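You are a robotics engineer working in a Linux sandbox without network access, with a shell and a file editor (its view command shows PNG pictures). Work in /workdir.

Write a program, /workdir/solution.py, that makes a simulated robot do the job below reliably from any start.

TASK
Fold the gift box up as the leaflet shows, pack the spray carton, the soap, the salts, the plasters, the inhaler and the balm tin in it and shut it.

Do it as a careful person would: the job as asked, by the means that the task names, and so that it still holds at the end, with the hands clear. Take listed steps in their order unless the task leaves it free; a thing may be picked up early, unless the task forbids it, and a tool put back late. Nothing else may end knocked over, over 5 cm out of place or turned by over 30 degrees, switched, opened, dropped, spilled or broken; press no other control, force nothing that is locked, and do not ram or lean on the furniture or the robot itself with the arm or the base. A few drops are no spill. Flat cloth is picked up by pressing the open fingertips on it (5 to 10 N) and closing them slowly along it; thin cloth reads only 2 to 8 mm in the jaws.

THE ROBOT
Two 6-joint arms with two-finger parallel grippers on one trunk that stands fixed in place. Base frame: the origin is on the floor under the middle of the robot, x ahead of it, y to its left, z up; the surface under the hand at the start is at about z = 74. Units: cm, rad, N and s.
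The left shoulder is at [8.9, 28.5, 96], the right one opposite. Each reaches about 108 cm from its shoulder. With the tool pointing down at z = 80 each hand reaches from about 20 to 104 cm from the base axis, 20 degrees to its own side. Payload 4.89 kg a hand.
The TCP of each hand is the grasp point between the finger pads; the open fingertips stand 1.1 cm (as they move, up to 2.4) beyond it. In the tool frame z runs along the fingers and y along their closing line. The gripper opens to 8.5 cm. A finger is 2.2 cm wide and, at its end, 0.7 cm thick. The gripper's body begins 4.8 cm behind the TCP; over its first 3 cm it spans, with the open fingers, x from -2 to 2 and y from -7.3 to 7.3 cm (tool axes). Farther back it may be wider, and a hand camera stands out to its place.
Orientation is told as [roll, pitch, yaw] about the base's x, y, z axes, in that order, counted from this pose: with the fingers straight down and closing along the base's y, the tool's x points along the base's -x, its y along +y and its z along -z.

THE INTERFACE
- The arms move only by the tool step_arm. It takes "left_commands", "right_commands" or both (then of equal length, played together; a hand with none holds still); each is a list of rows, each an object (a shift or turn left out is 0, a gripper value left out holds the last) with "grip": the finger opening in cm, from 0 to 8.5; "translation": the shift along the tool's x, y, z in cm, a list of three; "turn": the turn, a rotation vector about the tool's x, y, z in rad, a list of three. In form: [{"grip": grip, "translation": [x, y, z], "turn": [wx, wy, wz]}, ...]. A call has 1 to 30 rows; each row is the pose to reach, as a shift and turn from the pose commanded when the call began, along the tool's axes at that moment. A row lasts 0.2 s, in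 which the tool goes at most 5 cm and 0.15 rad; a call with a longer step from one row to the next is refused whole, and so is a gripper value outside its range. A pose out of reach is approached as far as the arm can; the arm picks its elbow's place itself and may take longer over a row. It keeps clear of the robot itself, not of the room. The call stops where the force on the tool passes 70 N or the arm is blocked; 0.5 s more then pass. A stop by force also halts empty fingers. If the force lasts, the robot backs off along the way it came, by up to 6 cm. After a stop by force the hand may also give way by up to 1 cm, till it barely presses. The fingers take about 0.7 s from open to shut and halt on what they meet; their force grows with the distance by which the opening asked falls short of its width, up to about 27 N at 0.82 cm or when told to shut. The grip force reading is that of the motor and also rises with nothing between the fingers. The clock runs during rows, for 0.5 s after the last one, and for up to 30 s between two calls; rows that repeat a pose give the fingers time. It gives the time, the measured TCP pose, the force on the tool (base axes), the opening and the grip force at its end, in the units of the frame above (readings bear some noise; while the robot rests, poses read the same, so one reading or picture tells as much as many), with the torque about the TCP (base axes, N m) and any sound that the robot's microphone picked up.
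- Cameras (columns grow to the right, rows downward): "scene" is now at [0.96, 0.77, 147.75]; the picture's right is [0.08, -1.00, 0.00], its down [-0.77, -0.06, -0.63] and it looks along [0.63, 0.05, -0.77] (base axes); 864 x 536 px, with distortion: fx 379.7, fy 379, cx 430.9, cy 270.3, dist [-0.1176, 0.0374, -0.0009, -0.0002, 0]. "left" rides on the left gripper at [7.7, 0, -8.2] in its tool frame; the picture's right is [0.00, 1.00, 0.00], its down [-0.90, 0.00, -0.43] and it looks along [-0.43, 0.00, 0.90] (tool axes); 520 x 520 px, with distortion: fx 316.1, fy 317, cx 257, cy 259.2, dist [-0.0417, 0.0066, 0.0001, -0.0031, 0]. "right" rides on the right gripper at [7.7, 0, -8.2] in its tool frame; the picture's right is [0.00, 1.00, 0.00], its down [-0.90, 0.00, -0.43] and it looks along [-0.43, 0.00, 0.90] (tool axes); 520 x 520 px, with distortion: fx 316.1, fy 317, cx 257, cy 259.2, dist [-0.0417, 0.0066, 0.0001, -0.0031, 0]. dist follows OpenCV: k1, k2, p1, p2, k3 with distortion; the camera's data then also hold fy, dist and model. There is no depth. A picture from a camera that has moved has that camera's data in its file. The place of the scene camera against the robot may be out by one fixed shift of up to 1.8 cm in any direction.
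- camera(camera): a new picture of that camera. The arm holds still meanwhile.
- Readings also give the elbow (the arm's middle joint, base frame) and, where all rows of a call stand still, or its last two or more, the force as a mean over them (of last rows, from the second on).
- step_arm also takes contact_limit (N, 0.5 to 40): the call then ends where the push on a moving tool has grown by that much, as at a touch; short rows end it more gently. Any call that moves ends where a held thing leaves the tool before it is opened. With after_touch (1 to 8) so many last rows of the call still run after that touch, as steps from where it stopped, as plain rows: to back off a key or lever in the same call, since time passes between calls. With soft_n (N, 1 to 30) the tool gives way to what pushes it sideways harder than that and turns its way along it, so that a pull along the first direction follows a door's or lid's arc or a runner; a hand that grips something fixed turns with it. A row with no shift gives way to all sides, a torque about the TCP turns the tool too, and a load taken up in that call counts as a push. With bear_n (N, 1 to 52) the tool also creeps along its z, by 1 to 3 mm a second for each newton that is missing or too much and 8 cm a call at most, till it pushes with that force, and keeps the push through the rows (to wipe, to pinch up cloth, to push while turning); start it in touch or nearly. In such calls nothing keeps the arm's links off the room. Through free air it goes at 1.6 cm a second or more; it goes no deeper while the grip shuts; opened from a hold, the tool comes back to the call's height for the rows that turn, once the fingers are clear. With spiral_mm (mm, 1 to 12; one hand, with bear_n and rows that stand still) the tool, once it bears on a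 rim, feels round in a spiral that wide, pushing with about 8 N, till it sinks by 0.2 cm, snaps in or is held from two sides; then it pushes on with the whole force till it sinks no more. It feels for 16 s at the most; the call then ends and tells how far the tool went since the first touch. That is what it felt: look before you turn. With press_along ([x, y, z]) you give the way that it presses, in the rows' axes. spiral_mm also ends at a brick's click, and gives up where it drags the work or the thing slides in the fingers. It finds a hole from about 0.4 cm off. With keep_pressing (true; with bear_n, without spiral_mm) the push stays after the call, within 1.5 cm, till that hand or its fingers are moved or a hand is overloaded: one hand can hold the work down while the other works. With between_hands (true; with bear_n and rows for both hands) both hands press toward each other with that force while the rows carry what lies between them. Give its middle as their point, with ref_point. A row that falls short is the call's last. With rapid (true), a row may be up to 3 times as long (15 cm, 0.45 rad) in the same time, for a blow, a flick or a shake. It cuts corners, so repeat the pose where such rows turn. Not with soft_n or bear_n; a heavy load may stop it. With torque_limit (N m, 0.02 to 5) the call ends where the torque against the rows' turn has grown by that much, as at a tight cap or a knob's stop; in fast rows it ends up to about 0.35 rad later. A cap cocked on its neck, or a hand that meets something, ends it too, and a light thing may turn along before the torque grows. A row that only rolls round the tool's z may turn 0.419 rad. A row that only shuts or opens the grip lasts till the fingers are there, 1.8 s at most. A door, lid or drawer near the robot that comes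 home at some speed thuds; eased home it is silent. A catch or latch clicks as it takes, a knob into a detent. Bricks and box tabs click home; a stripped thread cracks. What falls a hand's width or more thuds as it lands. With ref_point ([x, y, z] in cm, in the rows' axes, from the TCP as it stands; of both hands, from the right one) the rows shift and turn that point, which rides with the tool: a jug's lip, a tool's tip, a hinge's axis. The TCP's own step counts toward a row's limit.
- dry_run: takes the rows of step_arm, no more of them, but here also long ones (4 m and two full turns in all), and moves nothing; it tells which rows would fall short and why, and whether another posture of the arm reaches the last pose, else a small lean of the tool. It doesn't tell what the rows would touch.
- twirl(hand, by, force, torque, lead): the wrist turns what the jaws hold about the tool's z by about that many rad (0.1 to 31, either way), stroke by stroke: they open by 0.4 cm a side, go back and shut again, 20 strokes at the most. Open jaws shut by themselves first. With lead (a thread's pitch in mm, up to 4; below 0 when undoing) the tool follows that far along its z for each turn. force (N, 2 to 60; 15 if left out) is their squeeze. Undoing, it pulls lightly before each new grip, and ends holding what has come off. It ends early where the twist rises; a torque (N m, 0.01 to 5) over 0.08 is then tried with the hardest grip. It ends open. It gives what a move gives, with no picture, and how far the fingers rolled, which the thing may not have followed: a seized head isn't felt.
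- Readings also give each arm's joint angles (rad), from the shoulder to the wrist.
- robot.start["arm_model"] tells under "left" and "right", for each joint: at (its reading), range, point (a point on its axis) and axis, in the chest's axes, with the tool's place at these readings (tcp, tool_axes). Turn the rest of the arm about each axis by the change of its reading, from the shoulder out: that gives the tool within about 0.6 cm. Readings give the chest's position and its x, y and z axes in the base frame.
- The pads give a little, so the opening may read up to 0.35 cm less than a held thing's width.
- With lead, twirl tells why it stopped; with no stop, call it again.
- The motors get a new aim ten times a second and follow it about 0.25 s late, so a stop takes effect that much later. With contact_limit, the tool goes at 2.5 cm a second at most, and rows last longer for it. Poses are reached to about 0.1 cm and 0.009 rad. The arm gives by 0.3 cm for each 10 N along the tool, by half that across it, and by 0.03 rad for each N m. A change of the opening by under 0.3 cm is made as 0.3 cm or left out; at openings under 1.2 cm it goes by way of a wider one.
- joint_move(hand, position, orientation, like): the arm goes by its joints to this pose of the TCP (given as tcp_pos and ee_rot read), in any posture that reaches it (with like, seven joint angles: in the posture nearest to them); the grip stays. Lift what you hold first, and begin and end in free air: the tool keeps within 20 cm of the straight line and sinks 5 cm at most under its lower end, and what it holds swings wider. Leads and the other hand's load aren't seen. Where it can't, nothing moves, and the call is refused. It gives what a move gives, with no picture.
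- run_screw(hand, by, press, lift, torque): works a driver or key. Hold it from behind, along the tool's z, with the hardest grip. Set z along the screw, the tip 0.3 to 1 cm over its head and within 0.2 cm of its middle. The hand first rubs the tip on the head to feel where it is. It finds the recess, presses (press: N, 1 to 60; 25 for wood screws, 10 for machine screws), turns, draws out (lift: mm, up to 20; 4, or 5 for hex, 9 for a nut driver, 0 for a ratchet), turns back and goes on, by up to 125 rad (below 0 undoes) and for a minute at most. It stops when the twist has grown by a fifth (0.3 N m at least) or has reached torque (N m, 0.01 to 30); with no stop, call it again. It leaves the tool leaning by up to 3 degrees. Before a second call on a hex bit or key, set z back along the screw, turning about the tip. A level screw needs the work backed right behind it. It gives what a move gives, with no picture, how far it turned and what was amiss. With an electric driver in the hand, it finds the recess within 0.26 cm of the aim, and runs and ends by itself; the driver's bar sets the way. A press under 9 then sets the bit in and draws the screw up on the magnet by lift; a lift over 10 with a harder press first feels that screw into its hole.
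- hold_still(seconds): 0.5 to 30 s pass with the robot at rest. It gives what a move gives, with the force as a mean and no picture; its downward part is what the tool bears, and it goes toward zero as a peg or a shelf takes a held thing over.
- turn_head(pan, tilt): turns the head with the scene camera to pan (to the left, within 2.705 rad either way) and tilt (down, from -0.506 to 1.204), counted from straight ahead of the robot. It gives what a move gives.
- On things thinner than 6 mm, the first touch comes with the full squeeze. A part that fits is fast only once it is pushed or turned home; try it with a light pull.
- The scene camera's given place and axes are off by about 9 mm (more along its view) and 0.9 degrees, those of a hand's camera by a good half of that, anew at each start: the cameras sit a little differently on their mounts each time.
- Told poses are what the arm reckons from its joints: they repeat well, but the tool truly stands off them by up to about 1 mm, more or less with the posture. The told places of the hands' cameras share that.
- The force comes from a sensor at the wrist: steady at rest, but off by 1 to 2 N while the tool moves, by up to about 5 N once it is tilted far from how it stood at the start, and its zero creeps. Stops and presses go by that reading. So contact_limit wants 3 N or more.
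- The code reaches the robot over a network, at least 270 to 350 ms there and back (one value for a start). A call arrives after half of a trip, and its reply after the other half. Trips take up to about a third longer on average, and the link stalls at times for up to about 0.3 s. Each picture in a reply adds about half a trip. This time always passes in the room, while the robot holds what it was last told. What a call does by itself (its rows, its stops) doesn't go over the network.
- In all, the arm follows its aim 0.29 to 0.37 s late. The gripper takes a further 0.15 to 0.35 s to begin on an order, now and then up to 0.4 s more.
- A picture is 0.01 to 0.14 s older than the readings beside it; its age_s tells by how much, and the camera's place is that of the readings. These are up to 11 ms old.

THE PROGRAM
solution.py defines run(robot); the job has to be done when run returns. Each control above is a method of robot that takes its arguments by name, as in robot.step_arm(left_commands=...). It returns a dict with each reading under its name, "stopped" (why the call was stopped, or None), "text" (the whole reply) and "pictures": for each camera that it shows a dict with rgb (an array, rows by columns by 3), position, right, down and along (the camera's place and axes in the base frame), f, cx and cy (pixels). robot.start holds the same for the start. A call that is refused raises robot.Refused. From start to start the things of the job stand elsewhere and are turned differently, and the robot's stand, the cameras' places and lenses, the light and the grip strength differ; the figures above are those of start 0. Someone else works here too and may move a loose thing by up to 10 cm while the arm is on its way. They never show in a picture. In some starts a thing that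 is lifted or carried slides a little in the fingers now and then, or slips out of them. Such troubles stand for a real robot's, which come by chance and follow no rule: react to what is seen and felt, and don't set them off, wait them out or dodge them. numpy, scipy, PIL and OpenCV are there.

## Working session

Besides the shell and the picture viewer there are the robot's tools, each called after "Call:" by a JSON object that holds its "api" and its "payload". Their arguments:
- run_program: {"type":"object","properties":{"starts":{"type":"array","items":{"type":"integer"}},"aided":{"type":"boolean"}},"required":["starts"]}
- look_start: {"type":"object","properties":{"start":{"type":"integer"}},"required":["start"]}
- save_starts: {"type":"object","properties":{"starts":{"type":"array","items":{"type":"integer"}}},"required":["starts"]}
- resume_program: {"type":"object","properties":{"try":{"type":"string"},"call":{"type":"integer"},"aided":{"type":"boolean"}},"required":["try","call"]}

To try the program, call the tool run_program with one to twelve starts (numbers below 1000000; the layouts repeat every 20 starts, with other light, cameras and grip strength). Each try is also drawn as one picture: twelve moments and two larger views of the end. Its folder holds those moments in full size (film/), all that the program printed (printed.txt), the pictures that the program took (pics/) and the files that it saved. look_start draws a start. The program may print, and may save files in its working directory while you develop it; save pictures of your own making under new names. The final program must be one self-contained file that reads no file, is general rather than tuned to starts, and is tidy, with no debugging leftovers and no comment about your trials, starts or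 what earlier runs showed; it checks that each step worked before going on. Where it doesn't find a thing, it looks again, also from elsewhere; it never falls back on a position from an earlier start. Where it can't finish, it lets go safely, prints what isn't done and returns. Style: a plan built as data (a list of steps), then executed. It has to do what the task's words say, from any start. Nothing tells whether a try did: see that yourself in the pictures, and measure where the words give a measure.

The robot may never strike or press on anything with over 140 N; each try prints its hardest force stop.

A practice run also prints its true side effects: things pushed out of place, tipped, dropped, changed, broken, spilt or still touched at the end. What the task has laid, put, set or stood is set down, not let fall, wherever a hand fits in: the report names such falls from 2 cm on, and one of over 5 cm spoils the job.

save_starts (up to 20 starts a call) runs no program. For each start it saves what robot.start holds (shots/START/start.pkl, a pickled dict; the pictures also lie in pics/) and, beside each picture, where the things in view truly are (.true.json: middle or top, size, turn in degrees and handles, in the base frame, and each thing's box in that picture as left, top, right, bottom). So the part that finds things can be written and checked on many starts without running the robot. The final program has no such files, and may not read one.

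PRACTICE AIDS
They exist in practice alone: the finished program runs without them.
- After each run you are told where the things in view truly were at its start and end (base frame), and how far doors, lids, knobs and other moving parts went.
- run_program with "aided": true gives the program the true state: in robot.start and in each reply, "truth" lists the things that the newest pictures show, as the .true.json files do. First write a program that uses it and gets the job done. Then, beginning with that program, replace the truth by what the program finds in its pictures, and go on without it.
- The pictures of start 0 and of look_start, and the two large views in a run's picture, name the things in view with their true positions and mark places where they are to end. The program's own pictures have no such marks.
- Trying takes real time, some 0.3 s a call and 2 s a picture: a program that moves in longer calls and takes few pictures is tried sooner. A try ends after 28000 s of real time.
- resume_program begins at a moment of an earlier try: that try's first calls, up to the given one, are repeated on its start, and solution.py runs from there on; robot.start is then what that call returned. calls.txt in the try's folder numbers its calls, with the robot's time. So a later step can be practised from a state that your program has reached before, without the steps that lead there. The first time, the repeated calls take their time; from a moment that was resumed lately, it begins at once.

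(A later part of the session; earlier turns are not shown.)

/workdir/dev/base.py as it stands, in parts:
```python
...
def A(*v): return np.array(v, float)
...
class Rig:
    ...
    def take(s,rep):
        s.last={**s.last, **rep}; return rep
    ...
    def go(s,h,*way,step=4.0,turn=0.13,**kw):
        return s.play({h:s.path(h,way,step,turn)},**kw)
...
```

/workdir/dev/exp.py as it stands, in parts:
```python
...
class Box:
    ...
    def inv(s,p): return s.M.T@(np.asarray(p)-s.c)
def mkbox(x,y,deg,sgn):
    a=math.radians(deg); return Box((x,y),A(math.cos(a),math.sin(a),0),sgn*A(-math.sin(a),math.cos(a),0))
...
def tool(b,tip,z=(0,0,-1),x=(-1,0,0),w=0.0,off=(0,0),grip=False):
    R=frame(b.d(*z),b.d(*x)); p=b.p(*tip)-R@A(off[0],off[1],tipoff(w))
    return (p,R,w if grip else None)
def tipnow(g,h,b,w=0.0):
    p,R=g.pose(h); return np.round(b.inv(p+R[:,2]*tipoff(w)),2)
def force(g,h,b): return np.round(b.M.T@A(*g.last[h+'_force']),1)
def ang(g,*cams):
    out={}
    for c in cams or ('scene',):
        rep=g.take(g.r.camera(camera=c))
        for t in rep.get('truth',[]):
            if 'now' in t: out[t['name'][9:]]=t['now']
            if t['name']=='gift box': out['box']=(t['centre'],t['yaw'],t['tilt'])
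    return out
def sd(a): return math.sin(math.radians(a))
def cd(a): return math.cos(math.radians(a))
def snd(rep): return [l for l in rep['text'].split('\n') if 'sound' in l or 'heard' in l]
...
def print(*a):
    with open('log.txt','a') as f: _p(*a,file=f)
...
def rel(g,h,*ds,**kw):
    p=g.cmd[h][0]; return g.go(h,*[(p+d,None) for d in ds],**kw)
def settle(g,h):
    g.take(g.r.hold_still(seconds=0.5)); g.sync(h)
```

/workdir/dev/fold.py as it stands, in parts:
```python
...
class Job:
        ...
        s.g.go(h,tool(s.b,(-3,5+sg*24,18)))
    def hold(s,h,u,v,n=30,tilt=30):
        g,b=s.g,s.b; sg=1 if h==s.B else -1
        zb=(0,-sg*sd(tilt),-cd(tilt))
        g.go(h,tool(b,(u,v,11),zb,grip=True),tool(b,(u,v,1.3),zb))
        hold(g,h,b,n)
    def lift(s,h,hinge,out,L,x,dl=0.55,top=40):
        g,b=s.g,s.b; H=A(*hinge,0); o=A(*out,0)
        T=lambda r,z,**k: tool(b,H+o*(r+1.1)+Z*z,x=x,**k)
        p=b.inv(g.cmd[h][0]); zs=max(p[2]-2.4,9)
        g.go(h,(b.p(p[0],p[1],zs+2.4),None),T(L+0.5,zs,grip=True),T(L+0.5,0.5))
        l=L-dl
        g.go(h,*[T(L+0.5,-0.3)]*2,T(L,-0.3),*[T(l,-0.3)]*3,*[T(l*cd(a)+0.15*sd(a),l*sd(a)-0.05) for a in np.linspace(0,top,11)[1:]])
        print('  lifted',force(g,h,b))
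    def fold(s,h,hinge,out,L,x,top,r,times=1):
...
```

```bash
cd /workdir/dev; ./lg | sed 's/np.float64//g'
```

```text
== 020_start0
[-16.15   2.01   0.56] [-0.004, -0.002, 0.127] 0.0 [ 0.  -0.8  0.5]
8 4.4 [-15.38   2.04   0.37] [-0.004, 0.009, 0.129] 0.0 F [-8.6 -0.7 -1.3] [54.4, 14.7, 74.1]
12 7.0 [-15.34   2.06   0.57] [-0.005, 0.009, 0.127] 0.0 F [-8.   1.3 -1.8] [54.4, 14.7, 74.1]
16 10.8 [-15.28   2.05   0.92] [-0.005, 0.009, 0.127] 0.0 F [-7.5  0.9 -2.5] [54.4, 14.7, 74.1]
20 0 [-14.86   1.99   1.43] [-0.004, 0.0, 0.127] 0.0 F [-0.5 -0.3 -0.3] [54.4, 14.7, 74.1]
30 0 [-14.54   1.98   2.14] [-0.002, -0.002, 0.127] 0.0 F [-0.2 -0.3 -0.1] [54.4, 14.7, 74.1]
40 0 [-14.19   2.05   2.72] [-0.002, -0.002, 0.127] 0.0 F [-0.2 -0.7 -0.5] [54.4, 14.7, 74.1]
```

```bash
cd /workdir/dev; sed -i 's/dl=0.55,top=40/dl=0.9,top=40/; s/def hold(s,h,u,v,n=30/def hold(s,h,u,v,n=42/' fold.py
cat > t1.py <<'EOF'
def run(robot):
    g=Rig(robot); b=mkbox(54.26,14.68,7.54,-1); F,B='left','right'
    j=Job(g,b,F,B)
    j.hold(F,0,-3.5)
    su=-1; h=B
    j.lift(h,(su*9.65,2),(su,0),4.8,(-1,0,0))
    H=A(su*9.65,2,0); o=A(su,0,0); x=(-1,0,0); r=3.6
    def m(tag):
        a=ang(g,h,'scene'); print(tag,round(g.last['t']),a.get('right side'),force(g,h,b),a['box'][0])
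    m('lift')
    j.fold(h,(su*9.65,2),(su,0),4.8,x,122,r); m('top')
    T=lambda r,z: tool(b,H+o*r+Z*z,x=x)
    inner=lambda a: T(r*cd(a)-0.15*sd(a)-1.1,0.15+r*sd(a)+0.15*cd(a))
    def over(top,wait=0):
        g.go(h,T(6.5,8),T(6.5,2),T(4.5,2.5),*[j.face(a) for a in np.linspace(70,top,8)]); m('at %d'%top)
        if wait: g.take(robot.hold_still(seconds=wait)); m('held')
        g.go(h,*[j.face(a) for a in np.linspace(top,70,8)[1:]],T(6.5,3),T(6.5,8)); m(' rest')
    def back(a1):
        g.go(h,T(-1.5,8),T(-1.5,3.6),*[inner(a) for a in np.linspace(85,a1,6)]); m('back %d'%a1)
        g.go(h,*[inner(a) for a in np.linspace(a1,85,6)],T(-1.5,3.6),T(-1.5,8)); m(' rest')
    g.go(h,*[j.face(a) for a in np.linspace(122,70,8)[1:]],T(6.5,3),T(6.5,8)); m(' rest')
    for w in (10,30):
        g.take(robot.hold_still(seconds=w)); m(' wait')
    over(122,25)
    g.take(robot.hold_still(seconds=30)); m(' wait')
    for a1 in (55,45,35): back(a1)
    over(90); over(122)
    for a1 in (20,5): back(a1)
EOF
./mk
```

```text
(no output)
```

Call:
{"api": "run_program", "payload": {"starts": [0], "aided": true}}

```text
start 0: the program ran to its end; ended at 198 s after 73 calls; force stops 0; side effects: gift box is still touched; picture: runs/021_start0/film.png
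truly, at the start (base frame, cm): gift box middle [54.3, 14.7, 74.1], turned -172.0 degrees; spray carton middle [39.7, 43.0, 75.6], turned 90.0 degrees; gift box inside top [54.3, 14.5, 74.3], turned -172.0 degrees; soap middle [82.0, 25.3, 75.0], turned -8.0 degrees; salts middle [50.3, -37.2, 75.1], turned -161.0 degrees; plasters middle [45.7, -17.8, 74.8], turned 130.0 degrees; inhaler middle [60.1, -35.5, 75.1], turned -140.0 degrees; balm tin middle [73.9, 22.7, 74.9], turned 73.0 degrees; box leaflet middle [81.9, -7.6, 87.3], turned -88.0 degrees; gift box lid flap middle [57.8, -12.3, 74.1], turned to 0.0 degrees (shut 90.0, open 0.0); gift box left front ear middle [64.9, 25.9, 74.1], turned to -0.0 degrees (shut 90.0, open 0.0); gift box lid middle [56.7, -3.8, 74.1], turned to 0.0 degrees (shut 90.0, open 0.0); gift box inner wall middle [52.3, 29.6, 74.1], turned to 0.0 degrees (shut 90.0, open 0.0); gift box left lid wing middle [67.7, -2.6, 74.1], turned to 0.0 degrees (shut 90.0, open 0.0); gift box wall top middle [52.6, 26.9, 74.1], turned to -0.0 degrees (shut 90.0, open 0.0); wooden tray middle [55.0, 61.8, 75.5], turned -90.0 degrees
truly, at the end (base frame, cm): gift box middle [54.6, 14.8, 74.1], turned -172.0 degrees; spray carton middle [39.7, 43.0, 75.6], turned 90.0 degrees; gift box inside top [54.6, 14.6, 74.3], turned -172.0 degrees; soap middle [82.0, 25.3, 75.0], turned -8.0 degrees; salts middle [50.3, -37.2, 75.1], turned -161.0 degrees; plasters middle [45.7, -17.8, 74.8], turned 130.0 degrees; inhaler middle [60.1, -35.5, 75.1], turned -140.0 degrees; balm tin middle [73.9, 22.7, 74.9], turned 73.0 degrees; gift box front wall middle [53.2, 24.3, 74.2], turned to 0.1 degrees (shut 90.0, open 0.0); gift box wall top middle [52.8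, 27.0, 74.2], turned to -0.0 degrees (shut 90.0, open 0.0); gift box right side middle [42.8, 13.1, 75.2], turned to 24.7 degrees (shut 90.0, open 0.0); gift box inner wall middle [52.5, 29.6, 74.2], turned to -0.0 degrees (shut 90.0, open 0.0); gift box right back ear middle [44.2, 3.7, 75.1], turned to 0.0 degrees (shut 90.0, open 0.0); gift box right front ear middle [41.5, 22.8, 75.2], turned to 0.0 degrees (shut 90.0, open 0.0); gift box left side middle [66.5, 16.5, 74.2], turned to 0.1 degrees (shut 90.0, open 0.0); gift box left front ear middle [65.1, 26.1, 74.2], turned to 0.0 degrees (shut 90.0, open 0.0)
truly, parts that move: gift box lid flap turns from 90 (shut) to 0 (open) degrees: 0 at the start, 0 to 0 on the way, 0 at the end; gift box left front ear turns from 90 (shut) to 0 (open) degrees: -0 at the start, -0 to -0 on the way, 0 at the end; gift box lid turns from 90 (shut) to 0 (open) degrees: 0 at the start, 0 to 0 on the way, 0 at the end; gift box inner wall turns from 90 (shut) to 0 (open) degrees: 0 at the start, 0 to 0 on the way, -0 at the end; gift box left lid wing turns from 90 (shut) to 0 (open) degrees: 0 at the start, 0 to 0 on the way, 0 at the end; gift box wall top turns from 90 (shut) to 0 (open) degrees: -0 at the start, -0 to -0 on the way, -0 at the end; gift box front wall turns from 90 (shut) to 0 (open) degrees: -0 at the start, -0 to 0.1 on the way, 0.1 at the end; gift box right side turns from 90 (shut) to 0 (open) degrees: 0 at the start, 0 to 116.3 on the way, 24.7 at the end
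```

```bash
cd /workdir/dev; ./lg | sed 's/np.float64//g'
```

```text
== 021_start0
  lifted [-17.6   1.5   5.1]
lift 14 31.9 [-17.6   1.5   5.1] [54.6, 14.8, 74.1]
  top [-9.12  1.96  3.47] [-3.4 -0.2  2.6]
top 20 114.2 [-3.4 -0.2  2.6] [54.6, 14.8, 74.1]
 rest 26 60.4 [ 0.  -0.3 -0.4] [54.6, 14.8, 74.1]
 wait 38 60.4 [-0.1 -0.6  0.2] [54.6, 14.8, 74.1]
 wait 70 60.4 [-0.  -0.7 -0.2] [54.6, 14.8, 74.1]
at 122 74 116.2 [-2.6 -0.9  2.5] [54.6, 14.8, 74.1]
held 101 116.3 [-2.4 -1.2  2.2] [54.6, 14.8, 74.1]
 rest 105 68.5 [-0.1 -0.6 -0.3] [54.6, 14.8, 74.1]
 wait 137 68.5 [ 0.  -0.8 -0.6] [54.6, 14.8, 74.1]
back 55 142 50.9 [ 1.2 -0.8  1.1] [54.6, 14.8, 74.1]
 rest 146 54.8 [-0.  -0.7 -0.2] [54.6, 14.8, 74.1]
back 45 150 42.3 [ 1.6 -0.8  0.9] [54.6, 14.8, 74.1]
 rest 154 54.8 [-0.1 -1.  -0.2] [54.6, 14.8, 74.1]
back 35 158 32.7 [ 1.6 -0.7  1.7] [54.6, 14.8, 74.1]
 rest 162 52.0 [-0.4 -0.6 -0.1] [54.6, 14.8, 74.1]
at 90 167 85.8 [-1.8 -1.5  0.3] [54.6, 14.8, 74.1]
 rest 171 65.7 [ 0.1 -1.4 -0.5] [54.6, 14.8, 74.1]
at 122 176 115.5 [-3.  -0.8  2.3] [54.6, 14.8, 74.1]
 rest 180 66.8 [ 0.1 -0.7 -0.4] [54.6, 14.8, 74.1]
back 20 185 18.8 [ 1.1 -0.9  2. ] [54.6, 14.8, 74.1]
 rest 188 38.9 [-0.9 -0.8 -1. ] [54.6, 14.8, 74.1]
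back 5 192 4.8 [ 0.7 -0.7  2.3] [54.6, 14.8, 74.1]
 rest 196 24.7 [-0.  -1.2 -0.6] [54.6, 14.8, 74.1]
```

```bash
cd /workdir/dev
cat > fold.py <<'EOF'
DOWN=(0,0,-1)
SH={'right side':'rs','left side':'ls','right front ear':'rfe','left front ear':'lfe','right back ear':'rbe','left back ear':'lbe','front wall':'fw','wall top':'wt','inner wall':'iw','back wall':'bw','lid':'lid','lid flap':'flap','left lid wing':'lw','right lid wing':'rw'}
class Job:
    def __init__(s,g,F,B): s.g=g; s.F=F; s.B=B; s.b=None; s.sgn=-1 if B=='right' else 1; s.reloc('scene')
    def truth(s,*cams):
        out={}
        for c in cams:
            rep=s.g.take(s.g.r.camera(camera=c))
            for t in rep.get('truth',[]): out[t['name']]=t
        return out
    def reloc(s,*cams,T=None):
        T=T or s.truth(*cams)
        if 'gift box' not in T: print('no box'); return
        c=T['gift box']['centre']; y=[]
        for n,t in T.items():
            if n[9:] in ('front wall','wall top','inner wall','back wall','lid','lid flap'): y.append(math.degrees(math.atan(t['axis'][1]/t['axis'][0])))
            if n[9:] in ('left side','right side'): y.append(math.degrees(math.atan(-t['axis'][0]/t['axis'][1])))
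        y=np.mean(y) if y else (T['gift box']['yaw']+90)%180-90
        s.b=mkbox(c[0],c[1],y,s.sgn); s.pose=(c,round(float(y),1),T['gift box']['tilt'])
    def st(s,h,tag,names=None,cams=None,re=True):
        g=s.g; snds=snd(g.last)
        T=s.truth(*(cams or (h,'scene')))
        if re: s.reloc(T=T)
        an={SH[n[9:]]:t['now'] for n,t in T.items() if 'now' in t and n[9:] in SH}
        print(tag,round(g.last['t']),tipnow(g,h,s.b,g.last[h+'_grip_width']),'w',g.last[h+'_grip_width'],force(g,h,s.b),' '.join('%s %.0f'%(n,a) for n,a in an.items() if (n in names if names else abs(a)>0.9)),s.pose,*snds)
    def wait(s,t): s.g.take(s.g.r.hold_still(seconds=t))
    def up(s,h,z):
        p=s.b.inv(s.g.cmd[h][0]); s.g.go(h,(s.b.p(p[0],p[1],max(p[2],z)),None))
    def park(s,h):
        sg=1 if h==s.B else -1
        s.up(h,16); settle(s.g,h)
        s.g.go(h,tool(s.b,(-3,5+sg*24,18)))
    def hold(s,h,u,v,n=42,tilt=30):
        g,b=s.g,s.b; sg=1 if h==s.B else -1
        zb=(0,-sg*sd(tilt),-cd(tilt))
        g.go(h,tool(b,(u,v,11),zb,grip=True),tool(b,(u,v,1.3),zb))
        hold(g,h,b,n)
    def lift(s,h,hinge,out,L,x,dl=0.9,top=40):
        g,b=s.g,s.b; H=A(*hinge,0); o=A(*out,0)
        T=lambda r,z,**k: tool(b,H+o*(r+1.1)+Z*z,x=x,**k)
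        p=b.inv(g.cmd[h][0]); zs=max(p[2]-2.4,9)
        g.go(h,(b.p(p[0],p[1],zs+2.4),None),T(L+0.5,zs,grip=True),T(L+0.5,0.5))
        l=L-dl
        g.go(h,*[T(L+0.5,-0.3)]*2,T(L,-0.3),*[T(l,-0.3)]*3,*[T(l*cd(a)+0.15*sd(a),l*sd(a)-0.05) for a in np.linspace(0,top,11)[1:]])
        f=force(g,h,b); print('  lifted',f)
        rel(g,h,b.d(*(o*1.5)),b.d(*(o*(L+0.6-l*cd(top)))))
        return -f@o<-3
    def fold(s,h,hinge,out,L,x,top,r,a0=15):
        g,b=s.g,s.b; H=A(*hinge,0); o=A(*out,0)
        T=lambda r,z: tool(b,H+o*(r+1.1)+Z*z,x=x)
        face=lambda a: T(r*cd(a)+0.15*sd(a),0.15+r*sd(a)-0.15*cd(a))
        g.go(h,T(L+0.6,0.25))
        way=[T(L*cd(a)+0.15*sd(a)-0.2,max(0.25,L*sd(a)-(L-r))) for a in range(a0,91,10)]
        way+=[face(a) for a in np.linspace(95,top,6)] if top>95 else []
        g.go(h,*way,step=1.2)
        s.face=face
    def unface(s,h,top):
        s.g.go(h,*[s.face(a) for a in np.linspace(top,80,5)[1:]])
        s.up(h,11.5)
    def side(s,h,su,v=0,top=153):
        s.lift(h,(su*9.65,v),(su,0),4.8,(-1,0,0)); s.st(h,'lift')
        s.fold(h,(su*9.65,v),(su,0),4.8,(-1,0,0),top,3.6); s.wait(15)
        s.st(h,'side')
        s.unface(h,top); s.st(h,'rest')
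    def ear(s,h,su,sv,top=158,z=1.6,r=3.9):
        g,b=s.g,s.b
        def P(a):
            d=A(-su*sd(a),sv*cd(a),0); n=A(-su*-cd(a),sv*sd(a),0)
            return tool(b,A(su*9.8,sv*6.84,z)+d*r+n*(0.15+1.1*abs(cd(a))+1.2*abs(sd(a))))
        p0=P(-35)
        g.go(h,(p0[0]+Z*7,p0[1]),p0)
        g.go(h,*[P(x) for x in np.linspace(-35,top,18)[1:]]); s.wait(12)
        s.st(h,'ear',re=False)
        g.go(h,P(top-15),P(top-30),P(top-45),P(85),P(75),(P(75)[0]+Z*7,None))
    def nudge(s,h,su,v=0):
        g,b=s.g,s.b
        g.go(h,tool(b,(su*13,v,8.5)),tool(b,(su*13,v,3.6)),tool(b,(su*10.7,v,3.6)),step=2)
        s.st(h,'nudge')
        g.go(h,tool(b,(su*12.5,v,3.6)),tool(b,(su*12.5,v,8.5)))
EOF
cat > t1.py <<'EOF'
def run(robot):
    g=Rig(robot); F,B='left','right'
    j=Job(g,F,B)
    j.hold(F,0,-3.5)
    j.side(B,-1); j.side(B,1)
    j.ear(B,1,1); j.ear(B,-1,1); j.st(B,'ears')
    j.park(B); j.park(F); j.hold(B,0,3.5); j.st(B,'held')
    j.g.go(F,tool(j.b,(-12,-12,12)))
    j.ear(F,-1,-1); j.ear(F,1,-1); j.st(F,'ears')
    j.nudge(F,1,-4); j.nudge(F,-1,-4); j.st(F,'nudged')
EOF
./mk
```

```text
(no output)
```

Call:
{"api": "run_program", "payload": {"starts": [0], "aided": true}}

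```text
start 0: the program ran to its end; ended at 211 s after 80 calls; force stops 0; side effects: gift box is still touched; picture: runs/022_start0/film.png
truly, at the start (base frame, cm): gift box middle [54.3, 14.7, 74.1], turned -172.0 degrees; spray carton middle [39.7, 43.0, 75.6], turned 90.0 degrees; gift box inside top [54.3, 14.5, 74.3], turned -172.0 degrees; soap middle [82.0, 25.3, 75.0], turned -8.0 degrees; salts middle [50.3, -37.2, 75.1], turned -161.0 degrees; plasters middle [45.7, -17.8, 74.8], turned 130.0 degrees; inhaler middle [60.1, -35.5, 75.1], turned -140.0 degrees; balm tin middle [73.9, 22.7, 74.9], turned 73.0 degrees; box leaflet middle [81.9, -7.6, 87.3], turned -88.0 degrees; gift box lid flap middle [57.8, -12.3, 74.1], turned to 0.0 degrees (shut 90.0, open 0.0); gift box left front ear middle [64.9, 25.9, 74.1], turned to -0.0 degrees (shut 90.0, open 0.0); gift box lid middle [56.7, -3.8, 74.1], turned to 0.0 degrees (shut 90.0, open 0.0); gift box inner wall middle [52.3, 29.6, 74.1], turned to 0.0 degrees (shut 90.0, open 0.0); gift box left lid wing middle [67.7, -2.6, 74.1], turned to 0.0 degrees (shut 90.0, open 0.0); gift box wall top middle [52.6, 26.9, 74.1], turned to -0.0 degrees (shut 90.0, open 0.0); wooden tray middle [55.0, 61.8, 75.5], turned -90.0 degrees
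truly, at the end (base frame, cm): gift box middle [54.6, 14.9, 74.1], turned -172.0 degrees; spray carton middle [39.7, 43.0, 75.6], turned 90.0 degrees; gift box inside top [54.6, 14.7, 74.3], turned -172.0 degrees; soap middle [82.0, 25.3, 75.0], turned -8.0 degrees; salts middle [50.3, -37.2, 75.1], turned -161.0 degrees; plasters middle [45.7, -17.8, 74.8], turned 130.0 degrees; inhaler middle [60.1, -35.5, 75.1], turned -140.0 degrees; balm tin middle [73.9, 22.7, 74.9], turned 73.0 degrees; gift box back wall middle [55.8, 5.4, 74.1], turned to 0.2 degrees (shut 90.0, open 0.0); gift box right back ear middle [48.5, 7.3, 76.6], turned to 92.3 degrees (shut 90.0, open 0.0); gift box right side middle [44.9, 13.6, 76.6], turned to 88.0 degrees (shut 90.0, open 0.0); gift box right front ear middle [46.9, 20.6, 76.7], turned to 92.8 degrees (shut 90.0, open 0.0); gift box left side middle [64.3, 16.2, 76.6], turned to 86.6 degrees (shut 90.0, open 0.0); gift box left front ear middle [60.5, 22.5, 76.7], turned to 90.9 degrees (shut 90.0, open 0.0); gift box lid middle [57.0, -3.6, 74.2], turned to -0.1 degrees (shut 90.0, open 0.0); gift box front wall middle [53.3, 24.4, 74.1], turned to -0.0 degrees (shut 90.0, open 0.0)
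truly, parts that move: gift box lid flap turns from 90 (shut) to 0 (open) degrees: 0 at the start, 0 to 0 on the way, -0 at the end; gift box left front ear turns from 90 (shut) to 0 (open) degrees: -0 at the start, -23.1 to 154.2 on the way, 90.9 at the end; gift box lid turns from 90 (shut) to 0 (open) degrees: 0 at the start, -0.1 to 0 on the way, -0.1 at the end; gift box inner wall turns from 90 (shut) to 0 (open) degrees: 0 at the start, 0 to 0 on the way, 0 at the end; gift box left lid wing turns from 90 (shut) to 0 (open) degrees: 0 at the start, 0 to 0 on the way, -0 at the end; gift box wall top turns from 90 (shut) to 0 (open) degrees: -0 at the start, -0 to -0 on the way, 0 at the end; gift box front wall turns from 90 (shut) to 0 (open) degrees: -0 at the start, -0.1 to 0.1 on the way, -0 at the end; gift box right side turns from 90 (shut) to 0 (open) degrees: 0 at the start, 0 to 146.4 on the way, 88 at the end
```

```bash
cd /workdir/dev; ./lg | sed 's/np.float64//g'
```

```text
== 022_start0
  lifted [-18.6   1.9   5.8]
lift 16 [-16.65  -0.1    2.54] w 0.0 [ 0.4 -0.8 -0.3] rs 11 ([54.6, 14.8, 74.1], 8.0, 0)
side 38 [-7.81 -0.01  2.25] w 0.0 [-7.1  0.3  6.9] rs 146 rbe -28 rfe -28 ([54.6, 14.8, 74.1], 8.0, 0)
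rest 42 [-11.6    0.07   9.13] w 0.0 [-0.1 -0.9 -0.6] rs 87 rfe -13 rbe -13 ([54.6, 14.8, 74.1], 8.0, 0)
  lifted [13.5  1.1  4.7]
lift 54 [16.4  -0.17  2.52] w 0.0 [-0.3 -0.6  0.1] ls 15 rs 87 rfe -13 rbe -13 ([54.4, 14.8, 74.1], 7.5, 0)
side 76 [ 7.89 -0.05  2.35] w 0.0 [6.5 0.4 6.3] ls 144 lfe -23 lbe -23 rs 87 rfe -13 rbe -13 ([54.4, 14.8, 74.1], 7.5, 0)
rest 80 [11.46  0.    9.1 ] w 0.0 [ 0.1 -0.6 -0.3] ls 86 rs 87 lfe -10 rfe -13 lbe -10 rbe -13 ([54.4, 14.8, 74.1], 7.5, 0)
ear 100 [6.78 3.75 1.57] w 0.0 [-0.3 -0.7  0.1] lbe 154 ls 82 rs 87 rfe -13 lfe -10 ([54.4, 14.8, 74.1], 7.5, 0)
ear 124 [-6.85  3.81  1.57] w 0.0 [ 0.4 -0.1 -0.5] rbe 154 rs 84 ls 82 lfe -10 rfe -13 lbe 92 ([54.4, 14.8, 74.1], 7.5, 0)
ears 128 [-6.45  9.41  8.58] w 0.0 [-0.1 -1.1 -0.2] rbe 92 rs 83 ls 82 lfe -10 rfe -13 lbe 92 ([54.4, 14.8, 74.1], 7.5, 0)
held 145 [-0.09  3.55  0.33] w 0.0 [-9.4  4.5 38. ] rbe 92 lbe 92 rs 83 ls 82 ([54.4, 14.8, 74.1], 7.5, 0)
ear 168 [-6.77 -3.84  1.66] w 0.0 [ 0.7 -0.2  0. ] rfe 155 rs 84 rbe 92 ls 82 lfe -10 ([54.4, 14.8, 74.1], 7.5, 0)
ear 192 [ 6.88 -3.77  1.64] w 0.0 [ 0.1 -0.9  0.2] lfe 153 ls 82 rbe 92 lbe 92 rs 83 rfe 93 ([54.4, 14.8, 74.1], 7.5, 0)
ears 195 [ 6.4  -9.28  8.64] w 0.0 [ 0.2 -0.6 -0.4] rbe 92 lbe 92 lfe 91 rs 83 ls 82 ([54.5, 14.9, 74.1], 7.5, 0)
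nudge 200 [10.77 -3.97  3.66] w 0.0 [2.7 0.7 0.4] ls 92 lfe 91 lbe 92 rbe 92 rs 83 rfe 93 ([54.6, 14.9, 74.1], 7.5, 0)
nudge 207 [-10.78  -3.98   3.62] w 0.0 [-4.3 -1.2  0.5] rs 92 rfe 93 rbe 92 ls 87 lfe 91 ([54.6, 14.9, 74.1], 7.5, 0)
nudged 210 [-12.48  -3.94   8.54] w 0.0 [ 0.7 -0.  -0.7] rbe 92 rs 88 rfe 93 ls 87 lfe 91 ([54.6, 14.9, 74.1], 7.5, 0)
```

```bash
cd /workdir/dev; cat >> fold.py <<'EOF'
    def raise_front(s,h):
        x=(0,-1,0)
        s.lift(h,(0,-7.15),(0,-1),10,x,0.7,30); s.st(h,'lift')
        s.fold(h,(0,-7.15),(0,-1),10,x,90,8.8,10)
        s.g.go(h,s.face(90)); s.wait(8); s.st(h,'up')
        s.g.go(h,*[s.face(a) for a in (80,70,60,50)],tool(s.b,(0,-17,7.5),x=x),tool(s.b,(0,-18,12),x=x)); s.st(h,'rest')
    def roll(s,h):
        g=s.g
        def G(y,z,w,grip=False): return tool(s.b,(0,-7.15+y-w/2,z),w=w,grip=grip)
        C=np.array([(0,0),(0.7,0),(1.3,0.55)])
        def on(th,be,w=4.5):
            a=th+be; d=A(-cd(a),sd(a)); n=A(-sd(a),-cd(a))
            Q=A(0,0.15)+4.83*A(-cd(th),sd(th))+4.1*d+0.15*n-A(0.35,0)
            return G(*(Q-n*min((C-A(0.35,0))@n)),w)
        g.go(h,G(-9,12,4.5,True),G(-9,6,4.5))
        g.go(h,*[G(-10*cd(t)-0.15*sd(t)-1.3,10*sd(t)-1.2,4.5) for t in range(45,91,9)]); s.st(h,'A')
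        for b0,b1 in ((0,30),(30,60),(60,100)):
            g.go(h,*[on(90,be) for be in np.linspace(b0,b1,5)[1:]]); s.st(h,'B%d'%b1)
        g.go(h,G(3.4,4.3,4.5),*[G(2.7,4.3,2.9,True)]*5); s.st(h,'C')
        g.go(h,G(2.7,3,2.9),step=0.4); s.st(h,'D')
        g.go(h,G(2.7,1.8,2.9),step=0.4); s.st(h,'D')
        g.go(h,G(2.25,1.8,2.9),*[G(1.75,1.8,1.9,True)]*5); s.st(h,'E')
        g.go(h,G(1.3,1.8,1.9),*[G(0.35,1.8,0,True)]*7); s.st(h,'F')
        g.go(h,*[G(1.85,1.8,3,True)]*5,G(1.85,10,3)); s.st(h,'out')
EOF
cat > t1.py <<'EOF'
def run(robot):
    g=Rig(robot); F,B='left','right'
    j=Job(g,F,B); j.st(F,'start')
    j.raise_front(F); j.roll(F)
EOF
./mk
```

```text
(no output)
```

Call:
{"api": "resume_program", "payload": {"try": "022_start0", "call": 80, "aided": true}}

```text
start 0: the program ran to its end; ended at 282 s after 48 calls; force stops 0; side effects: gift box is still touched; picture: runs/023_start0/film.png
truly, at the start (base frame, cm): gift box middle [54.3, 14.7, 74.1], turned -172.0 degrees; spray carton middle [39.7, 43.0, 75.6], turned 90.0 degrees; gift box inside top [54.3, 14.5, 74.3], turned -172.0 degrees; soap middle [82.0, 25.3, 75.0], turned -8.0 degrees; salts middle [50.3, -37.2, 75.1], turned -161.0 degrees; plasters middle [45.7, -17.8, 74.8], turned 130.0 degrees; inhaler middle [60.1, -35.5, 75.1], turned -140.0 degrees; balm tin middle [73.9, 22.7, 74.9], turned 73.0 degrees; box leaflet middle [81.9, -7.6, 87.3], turned -88.0 degrees; gift box lid flap middle [57.8, -12.3, 74.1], turned to 0.0 degrees (shut 90.0, open 0.0); gift box left front ear middle [64.9, 25.9, 74.1], turned to -0.0 degrees (shut 90.0, open 0.0); gift box lid middle [56.7, -3.8, 74.1], turned to 0.0 degrees (shut 90.0, open 0.0); gift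 box inner wall middle [52.3, 29.6, 74.1], turned to 0.0 degrees (shut 90.0, open 0.0); gift box left lid wing middle [67.7, -2.6, 74.1], turned to 0.0 degrees (shut 90.0, open 0.0); gift box wall top middle [52.6, 26.9, 74.1], turned to -0.0 degrees (shut 90.0, open 0.0); wooden tray middle [55.0, 61.8, 75.5], turned -90.0 degrees
truly, at the end (base frame, cm): gift box middle [54.6, 14.8, 74.1], turned -172.0 degrees; spray carton middle [39.7, 43.0, 75.6], turned 90.0 degrees; gift box inside top [54.7, 14.7, 74.3], turned -172.0 degrees; soap middle [82.0, 25.3, 75.0], turned -8.0 degrees; salts middle [50.3, -37.2, 75.1], turned -161.0 degrees; plasters middle [45.7, -17.8, 74.8], turned 130.0 degrees; inhaler middle [60.1, -35.5, 75.1], turned -140.0 degrees; balm tin middle [73.9, 22.7, 74.9], turned 73.0 degrees; gift box back wall middle [55.9, 5.4, 74.1], turned to 0.3 degrees (shut 90.0, open 0.0); gift box right back ear middle [48.6, 7.3, 76.6], turned to 92.2 degrees (shut 90.0, open 0.0); gift box left back ear middle [62.6, 9.1, 76.7], turned to 92.0 degrees (shut 90.0, open 0.0); gift box right side middle [45.0, 13.5, 76.6], turned to 87.9 degrees (shut 90.0, open 0.0); gift box left side middle [64.4, 16.2, 76.6], turned to 86.5 degrees (shut 90.0, open 0.0); gift box left front ear middle [60.6, 22.5, 76.7], turned to 90.8 degrees (shut 90.0, open 0.0); gift box right front ear middle [47.0, 20.6, 76.7], turned to 92.7 degrees (shut 90.0, open 0.0); gift box front wall middle [53.4, 24.3, 74.2], turned to 0.2 degrees (shut 90.0, open 0.0)
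truly, parts that move: gift box lid flap turns from 90 (shut) to 0 (open) degrees: 0 at the start, 0 to 0 on the way, -0 at the end; gift box left front ear turns from 90 (shut) to 0 (open) degrees: -0 at the start, -23.1 to 154.2 on the way, 90.8 at the end; gift box lid turns from 90 (shut) to 0 (open) degrees: 0 at the start, -0.3 to 0 on the way, -0.3 at the end; gift box inner wall turns from 90 (shut) to 0 (open) degrees: 0 at the start, -1.2 to 14.4 on the way, 0.6 at the end; gift box left lid wing turns from 90 (shut) to 0 (open) degrees: 0 at the start, 0 to 0 on the way, 0 at the end; gift box wall top turns from 90 (shut) to 0 (open) degrees: -0 at the start, -0 to 19.9 on the way, 5.6 at the end; gift box front wall turns from 90 (shut) to 0 (open) degrees: -0 at the start, -0.1 to 11.5 on the way, 0.2 at the end; gift box right side turns from 90 (shut) to 0 (open) degrees: 0 at the start, 0 to 146.4 on the way, 87.9 at the end
```

```bash
cd /workdir/dev; ./lg | sed 's/np.float64//g'
```

```text
== 023_start0
start 211 [-12.48  -3.95   8.51] w 0.0 [ 0.7  0.1 -0.7] rbe 92 lbe 92 rs 88 rfe 93 ls 87 ([54.6, 14.9, 74.1], 7.5, 0)
  lifted [ 1.8 -8.   2.3]
lift 223 [  0.06 -19.05   4.66] w 0.0 [ 0.9  0.3 -0.1] rbe 92 lbe 92 iw -1 wt 3 rs 88 ls 87 ([54.6, 14.8, 74.1], 7.5, 0)
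up 240 [ 0.1  -8.44  9.  ] w 0.0 [ 0.6  0.4 -0.3] rbe 92 lbe 92 rs 88 ls 87 lfe 91 rfe 93 ([54.6, 14.8, 74.1], 7.5, 0)
rest 244 [  0.05 -18.03  12.03] w 0.0 [ 0.   0.4 -0.6] rbe 92 lbe 92 rs 88 ls 87 rfe 93 lfe 91 ([54.6, 14.8, 74.1], 7.5, 0)
A 251 [  0.05 -10.89   8.81] w 4.49 [ 0.4 -0.1 -0.4] rbe 92 lbe 92 wt 6 rs 88 ls 87 ([54.6, 14.8, 74.1], 7.5, 0)
B30 254 [ 0.05 -8.36  8.94] w 4.49 [ 1.  -0.7  0.6] rbe 92 lbe 92 lfe 91 rs 88 rfe 93 ls 87 ([54.6, 14.8, 74.1], 7.5, 0)
B60 257 [ 0.11 -6.39  7.32] w 4.49 [ 0.6 -0.4  0.1] rbe 92 lbe 92 lfe 91 rfe 93 rs 88 wt 6 ([54.6, 14.8, 74.1], 7.5, 0)
B100 260 [ 0.09 -5.71  4.52] w 4.49 [ 0.7 -0.5  0.1] rbe 92 lbe 92 lfe 91 rfe 93 wt 6 rs 88 ([54.6, 14.8, 74.1], 7.5, 0)
C 263 [ 0.08 -5.98  4.33] w 2.88 [0.2 0.8 0. ] rbe 92 lbe 92 rfe 93 lfe 91 wt 6 ([54.6, 14.8, 74.1], 7.5, 0)
D 266 [ 0.11 -5.94  3.03] w 2.88 [0.4 0.2 0.4] rbe 92 rfe 93 lfe 91 lbe 92 wt 6 ([54.6, 14.8, 74.1], 7.5, 0)
D 269 [ 0.11 -5.9   1.79] w 2.88 [0.5 0.3 0.7] lfe 91 rfe 93 rbe 92 lbe 92 wt 6 ([54.6, 14.8, 74.1], 7.5, 0)
E 273 [ 0.09 -6.38  1.8 ] w 1.87 [0.9 0.2 0.1] rfe 93 lfe 91 wt 6 rbe 92 lbe 92 ([54.6, 14.8, 74.1], 7.5, 0)
F 277 [ 0.11 -6.84  1.88] w 0.0 [ 0.9 -0.1  0.3] wt 6 lfe 91 rfe 93 rbe 92 lbe 92 ([54.6, 14.8, 74.1], 7.5, 0)
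out 281 [ 0.09 -6.78 10.08] w 3.0 [ 0.3 -0.2  0. ] rbe 92 lbe 92 rs 88 ls 86 lfe 91 rfe 93 ([54.6, 14.8, 74.1], 7.5, 0)
```

```bash
cd /workdir/dev; python3 - <<'EOF'
s=open('fold.py').read()
i=s.index("    def lift("); j=s.index("    def fold(")
s=s[:i]+'''    def lift(s,h,hinge,out,L,x,push=14,top=42):
        g,b=s.g,s.b; H=A(*hinge,0); o=A(*out,0)
        T=lambda r,z,**k: tool(b,H+o*(r+1.1)+Z*z,x=x,**k)
        p=b.inv(g.cmd[h][0]); zs=max(p[2]-2.4,9)
        g.go(h,(b.p(p[0],p[1],zs+2.4),None),T(L+0.5,zs,grip=True),T(L+0.5,0.5))
        f0=force(g,h,b)
        l=L-push*0.045; a0=0; log=[]
        way=[*[T(L+0.5,-0.25)]*2,T(L,-0.25),*[T(l,-0.25)]*3]
        for a1 in (25/L,75/L,(75/L+top)/2,top):
            g.go(h,*way,*[T(l*cd(a)+0.15*sd(a),l*sd(a)-0.05) for a in np.linspace(a0,a1,4)[1:]]); way=[]
            f=force(g,h,b)-f0; fr=f@o*cd(a1)+f[2]*sd(a1); log.append((round(L-l,2),round(fr,1),round(f@o*sd(a1)-f[2]*cd(a1),1)))
            if fr<2: break
            l-=np.clip((push-fr)*0.04,-0.3,0.3); a0=a1
        print('  lifted',log)
        rel(g,h,b.d(*(o*1.5)),b.d(*(o*(L+0.6-l*cd(a1)))))
        return fr>2
'''+s[j:]
s=s.replace("s.lift(h,(0,-7.15),(0,-1),10,x,0.7,30)","s.lift(h,(0,-7.15),(0,-1),10,x,7.5,33)").replace("top=158,z","top=151,z")
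open('fold.py','w').write(s)
EOF
./mk
```

```text
(no output)
```

Call:
{"api": "resume_program", "payload": {"try": "022_start0", "call": 80, "aided": true}}

```text
start 0: the program ran to its end; ended at 286 s after 51 calls; force stops 0; side effects: gift box is still touched; picture: runs/024_start0/film.png
truly, at the start (base frame, cm): gift box middle [54.3, 14.7, 74.1], turned -172.0 degrees; spray carton middle [39.7, 43.0, 75.6], turned 90.0 degrees; gift box inside top [54.3, 14.5, 74.3], turned -172.0 degrees; soap middle [82.0, 25.3, 75.0], turned -8.0 degrees; salts middle [50.3, -37.2, 75.1], turned -161.0 degrees; plasters middle [45.7, -17.8, 74.8], turned 130.0 degrees; inhaler middle [60.1, -35.5, 75.1], turned -140.0 degrees; balm tin middle [73.9, 22.7, 74.9], turned 73.0 degrees; box leaflet middle [81.9, -7.6, 87.3], turned -88.0 degrees; gift box lid flap middle [57.8, -12.3, 74.1], turned to 0.0 degrees (shut 90.0, open 0.0); gift box left front ear middle [64.9, 25.9, 74.1], turned to -0.0 degrees (shut 90.0, open 0.0); gift box lid middle [56.7, -3.8, 74.1], turned to 0.0 degrees (shut 90.0, open 0.0); gift box inner wall middle [52.3, 29.6, 74.1], turned to 0.0 degrees (shut 90.0, open 0.0); gift box left lid wing middle [67.7, -2.6, 74.1], turned to 0.0 degrees (shut 90.0, open 0.0); gift box wall top middle [52.6, 26.9, 74.1], turned to -0.0 degrees (shut 90.0, open 0.0); wooden tray middle [55.0, 61.8, 75.5], turned -90.0 degrees
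truly, at the end (base frame, cm): gift box middle [54.6, 14.9, 74.1], turned -172.0 degrees; spray carton middle [39.7, 43.0, 75.6], turned 90.0 degrees; gift box inside top [54.7, 14.7, 74.3], turned -172.0 degrees; soap middle [82.0, 25.3, 75.0], turned -8.0 degrees; salts middle [50.3, -37.2, 75.1], turned -161.0 degrees; plasters middle [45.7, -17.8, 74.8], turned 130.0 degrees; inhaler middle [60.1, -35.5, 75.1], turned -140.0 degrees; balm tin middle [73.9, 22.7, 74.9], turned 73.0 degrees; gift box back wall middle [55.9, 5.4, 74.1], turned to 0.3 degrees (shut 90.0, open 0.0); gift box right back ear middle [48.5, 7.3, 76.6], turned to 92.2 degrees (shut 90.0, open 0.0); gift box left back ear middle [62.6, 9.2, 76.7], turned to 92.0 degrees (shut 90.0, open 0.0); gift box right side middle [45.0, 13.6, 76.6], turned to 87.9 degrees (shut 90.0, open 0.0); gift box left side middle [64.3, 16.2, 76.6], turned to 86.6 degrees (shut 90.0, open 0.0); gift box left front ear middle [60.5, 22.5, 76.7], turned to 90.8 degrees (shut 90.0, open 0.0); gift box right front ear middle [47.0, 20.6, 76.7], turned to 92.7 degrees (shut 90.0, open 0.0); gift box front wall middle [53.4, 24.4, 74.2], turned to 0.4 degrees (shut 90.0, open 0.0)
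truly, parts that move: gift box lid flap turns from 90 (shut) to 0 (open) degrees: 0 at the start, 0 to 0 on the way, 0 at the end; gift box left front ear turns from 90 (shut) to 0 (open) degrees: -0 at the start, -0 to 90.9 on the way, 90.8 at the end; gift box lid turns from 90 (shut) to 0 (open) degrees: 0 at the start, -0.2 to 0 on the way, -0.2 at the end; gift box inner wall turns from 90 (shut) to 0 (open) degrees: 0 at the start, -0.3 to 7.8 on the way, -0.2 at the end; gift box left lid wing turns from 90 (shut) to 0 (open) degrees: 0 at the start, 0 to 0 on the way, 0 at the end; gift box wall top turns from 90 (shut) to 0 (open) degrees: -0 at the start, -0.3 to 8.7 on the way, -0.3 at the end; gift box back wall turns from 90 (shut) to 0 (open) degrees: 0.2 at the start, 0.2 to 0.3 on the way, 0.3 at the end; gift box right back ear turns from 90 (shut) to 0 (open) degrees: 92.3 at the start, 92.2 to 92.3 on the way, 92.2 at the end
```

```bash
cd /workdir/dev; sed -i 's/| cut -c1-${2:-260}/| sed "s\/np.float64\/\/g" | cut -c1-${2:-260}/' lg; ./lg
```

```text
== 024_start0
start 211 [-12.48  -3.95   8.51] w 0.0 [ 0.7  0.1 -0.7] rbe 92 rs 88 rfe 93 ls 87 lfe 91 ([54.6, 14.9, 74.1], 7.5, 0)
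  lifted [(0.34, (8.9), (2.7)), ((0.28), (7.7), (2.7)), ((0.27), (5.3), (3.5)), ((0.36), (-0.7), (1.3))]
lift 226 [  0.02 -18.99   5.24] w 0.0 [ 0.1  0.3 -0.1] rbe 92 lbe 92 rs 88 ls 87 ([54.6, 14.9, 74.1], 7.5, 0)
up 243 [ 0.1  -8.42  9.  ] w 0.0 [1. 0. 0.] rbe 92 rs 88 ls 87 lfe 91 rfe 93 ([54.6, 14.9, 74.1], 7.5, 0)
rest 247 [  0.09 -18.03  12.08] w 0.0 [ 0.5  0.2 -0.7] rbe 92 rs 88 ls 87 rfe 93 lfe 91 ([54.6, 14.9, 74.1], 7.5, 0)
A 254 [  0.07 -10.9    8.85] w 4.49 [ 0.3 -0.5  0. ] rbe 92 lbe 92 rs 88 ls 87 lfe 91 ([54.6, 14.9, 74.1], 7.5, 0)
B30 257 [ 0.04 -8.35  8.91] w 4.49 [ 0.4 -0.   0.2] rbe 92 lbe 92 lfe 91 rs 88 rfe 93 ls 87 ([54.6, 14.9, 74.1], 7.5, 0)
B60 260 [ 0.07 -6.41  7.42] w 4.49 [ 0.7 -0.4  0.2] rbe 92 lbe 92 lfe 91 rfe 93 rs 88 ([54.6, 14.9, 74.1], 7.5, 0)
B100 263 [ 0.12 -5.72  4.51] w 4.49 [ 0.4 -0.2  0.2] rbe 92 lbe 92 lfe 91 rfe 93 rs 88 ([54.6, 14.9, 74.1], 7.5, 0)
C 266 [ 0.1  -5.96  4.31] w 2.88 [ 0.4 -0.  -0.3] rbe 92 lbe 92 lfe 91 rfe 93 rs 88 ([54.6, 14.9, 74.1], 7.5, 0)
D 269 [ 0.1  -5.92  3.06] w 2.88 [ 0.7 -0.   1. ] rbe 92 lfe 91 rfe 93 lbe 92 ([54.6, 14.9, 74.1], 7.5, 0)
D 272 [ 0.12 -5.88  1.81] w 2.88 [ 0.5 -0.1  1.2] lfe 91 rfe 93 rbe 92 lbe 92 ([54.6, 14.9, 74.1], 7.5, 0)
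E 276 [ 0.11 -6.39  1.8 ] w 1.87 [ 0.8 -0.1  0.5] lfe 91 rfe 93 rbe 92 lbe 92 ([54.6, 14.9, 74.1], 7.5, 0)
F 280 [ 0.07 -6.82  1.8 ] w 0.0 [0.5 0.8 0.1] lfe 91 rfe 93 rbe 92 lbe 92 ([54.6, 14.9, 74.1], 7.5, 0)
out 284 [ 0.09 -6.79 10.07] w 3.0 [ 0.2  0.2 -0.3] rbe 92 lbe 92 rs 88 ls 87 lfe 91 rfe 93 ([54.6, 14.9, 74.1], 7.5, 0)
```

```bash
cd /workdir/dev; python3 - <<'EOF'
s=open('fold.py').read()
i=s.index("    def raise_front("); j=s.index("    def roll(")
s=s[:i]+'''    def raise_front(s,h):
        x=(0,-1,0); g=s.g
        s.lift(h,(0,-12.3),(0,-1),4.85,x,15,52); s.st(h,'lift')
        T=lambda y,z: tool(s.b,(0,-7.15+y-1.1,z),x=x)
        def P(a): R=np.interp(a,(7,25),(9.7,9.4)); return T(-R*cd(a),R*sd(a)-0.95)
        g.go(h,T(-10.6,0.2))
        for a0,a1 in ((7,30),(30,50),(50,75),(75,103)):
            g.go(h,*[P(a) for a in np.linspace(a0,a1,6)]); s.st(h,'up%d'%a1)
        s.wait(8)
        g.go(h,*[P(a) for a in (90,80,70,60,50)],T(-8,8),T(-9,12)); s.st(h,'rest')
'''+s[j:]
s=s.replace("G(-9,6,4.5))","G(-9,7,4.5))").replace("range(45,91,9)","range(54,91,9)")
open('fold.py','w').write(s)
EOF
./mk
```

```text
(no output)
```

Call:
{"api": "resume_program", "payload": {"try": "022_start0", "call": 80, "aided": true}}

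```text
start 0: the program ran to its end; ended at 292 s after 59 calls; force stops 0; side effects: gift box is still touched; picture: runs/025_start0/film.png
truly, at the start (base frame, cm): gift box middle [54.3, 14.7, 74.1], turned -172.0 degrees; spray carton middle [39.7, 43.0, 75.6], turned 90.0 degrees; gift box inside top [54.3, 14.5, 74.3], turned -172.0 degrees; soap middle [82.0, 25.3, 75.0], turned -8.0 degrees; salts middle [50.3, -37.2, 75.1], turned -161.0 degrees; plasters middle [45.7, -17.8, 74.8], turned 130.0 degrees; inhaler middle [60.1, -35.5, 75.1], turned -140.0 degrees; balm tin middle [73.9, 22.7, 74.9], turned 73.0 degrees; box leaflet middle [81.9, -7.6, 87.3], turned -88.0 degrees; gift box lid flap middle [57.8, -12.3, 74.1], turned to 0.0 degrees (shut 90.0, open 0.0); gift box left front ear middle [64.9, 25.9, 74.1], turned to -0.0 degrees (shut 90.0, open 0.0); gift box lid middle [56.7, -3.8, 74.1], turned to 0.0 degrees (shut 90.0, open 0.0); gift box inner wall middle [52.3, 29.6, 74.1], turned to 0.0 degrees (shut 90.0, open 0.0); gift box left lid wing middle [67.7, -2.6, 74.1], turned to 0.0 degrees (shut 90.0, open 0.0); gift box wall top middle [52.6, 26.9, 74.1], turned to -0.0 degrees (shut 90.0, open 0.0); wooden tray middle [55.0, 61.8, 75.5], turned -90.0 degrees
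truly, at the end (base frame, cm): gift box middle [54.6, 14.9, 74.1], turned -172.0 degrees; spray carton middle [39.7, 43.0, 75.6], turned 90.0 degrees; gift box inside top [54.6, 14.8, 74.3], turned -172.0 degrees; soap middle [82.0, 25.3, 75.0], turned -8.0 degrees; salts middle [50.3, -37.2, 75.1], turned -161.0 degrees; plasters middle [45.7, -17.8, 74.8], turned 130.0 degrees; inhaler middle [60.1, -35.5, 75.1], turned -140.0 degrees; balm tin middle [73.9, 22.7, 74.9], turned 73.0 degrees; gift box back wall middle [55.9, 5.4, 74.2], turned to 0.4 degrees (shut 90.0, open 0.0); gift box inner wall middle [53.5, 22.7, 79.9], turned to 38.5 degrees (shut 90.0, open 0.0); gift box right back ear middle [48.6, 7.3, 76.6], turned to 92.2 degrees (shut 90.0, open 0.0); gift box left back ear middle [62.6, 9.2, 76.7], turned to 92.0 degrees (shut 90.0, open 0.0); gift box wall top middle [53.3, 24.8, 78.3], turned to 56.5 degrees (shut 90.0, open 0.0); gift box front wall middle [53.4, 23.5, 76.1], turned to 52.3 degrees (shut 90.0, open 0.0); gift box right side middle [45.0, 13.6, 76.6], turned to 88.0 degrees (shut 90.0, open 0.0); gift box left side middle [64.3, 16.3, 76.6], turned to 86.6 degrees (shut 90.0, open 0.0)
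truly, parts that move: gift box lid flap turns from 90 (shut) to 0 (open) degrees: 0 at the start, 0 to 0 on the way, 0 at the end; gift box left front ear turns from 90 (shut) to 0 (open) degrees: -0 at the start, -0 to 93.5 on the way, 89.5 at the end; gift box lid turns from 90 (shut) to 0 (open) degrees: 0 at the start, -0.1 to 0 on the way, -0.1 at the end; gift box inner wall turns from 90 (shut) to 0 (open) degrees: 0 at the start, 0 to 73.7 on the way, 38.5 at the end; gift box left lid wing turns from 90 (shut) to 0 (open) degrees: 0 at the start, 0 to 0 on the way, 0 at the end; gift box wall top turns from 90 (shut) to 0 (open) degrees: -0 at the start, -0 to 98.1 on the way, 56.5 at the end; gift box back wall turns from 90 (shut) to 0 (open) degrees: 0.2 at the start, 0.2 to 0.4 on the way, 0.4 at the end; gift box right back ear turns from 90 (shut) to 0 (open) degrees: 92.3 at the start, 92.2 to 92.3 on the way, 92.2 at the end
```

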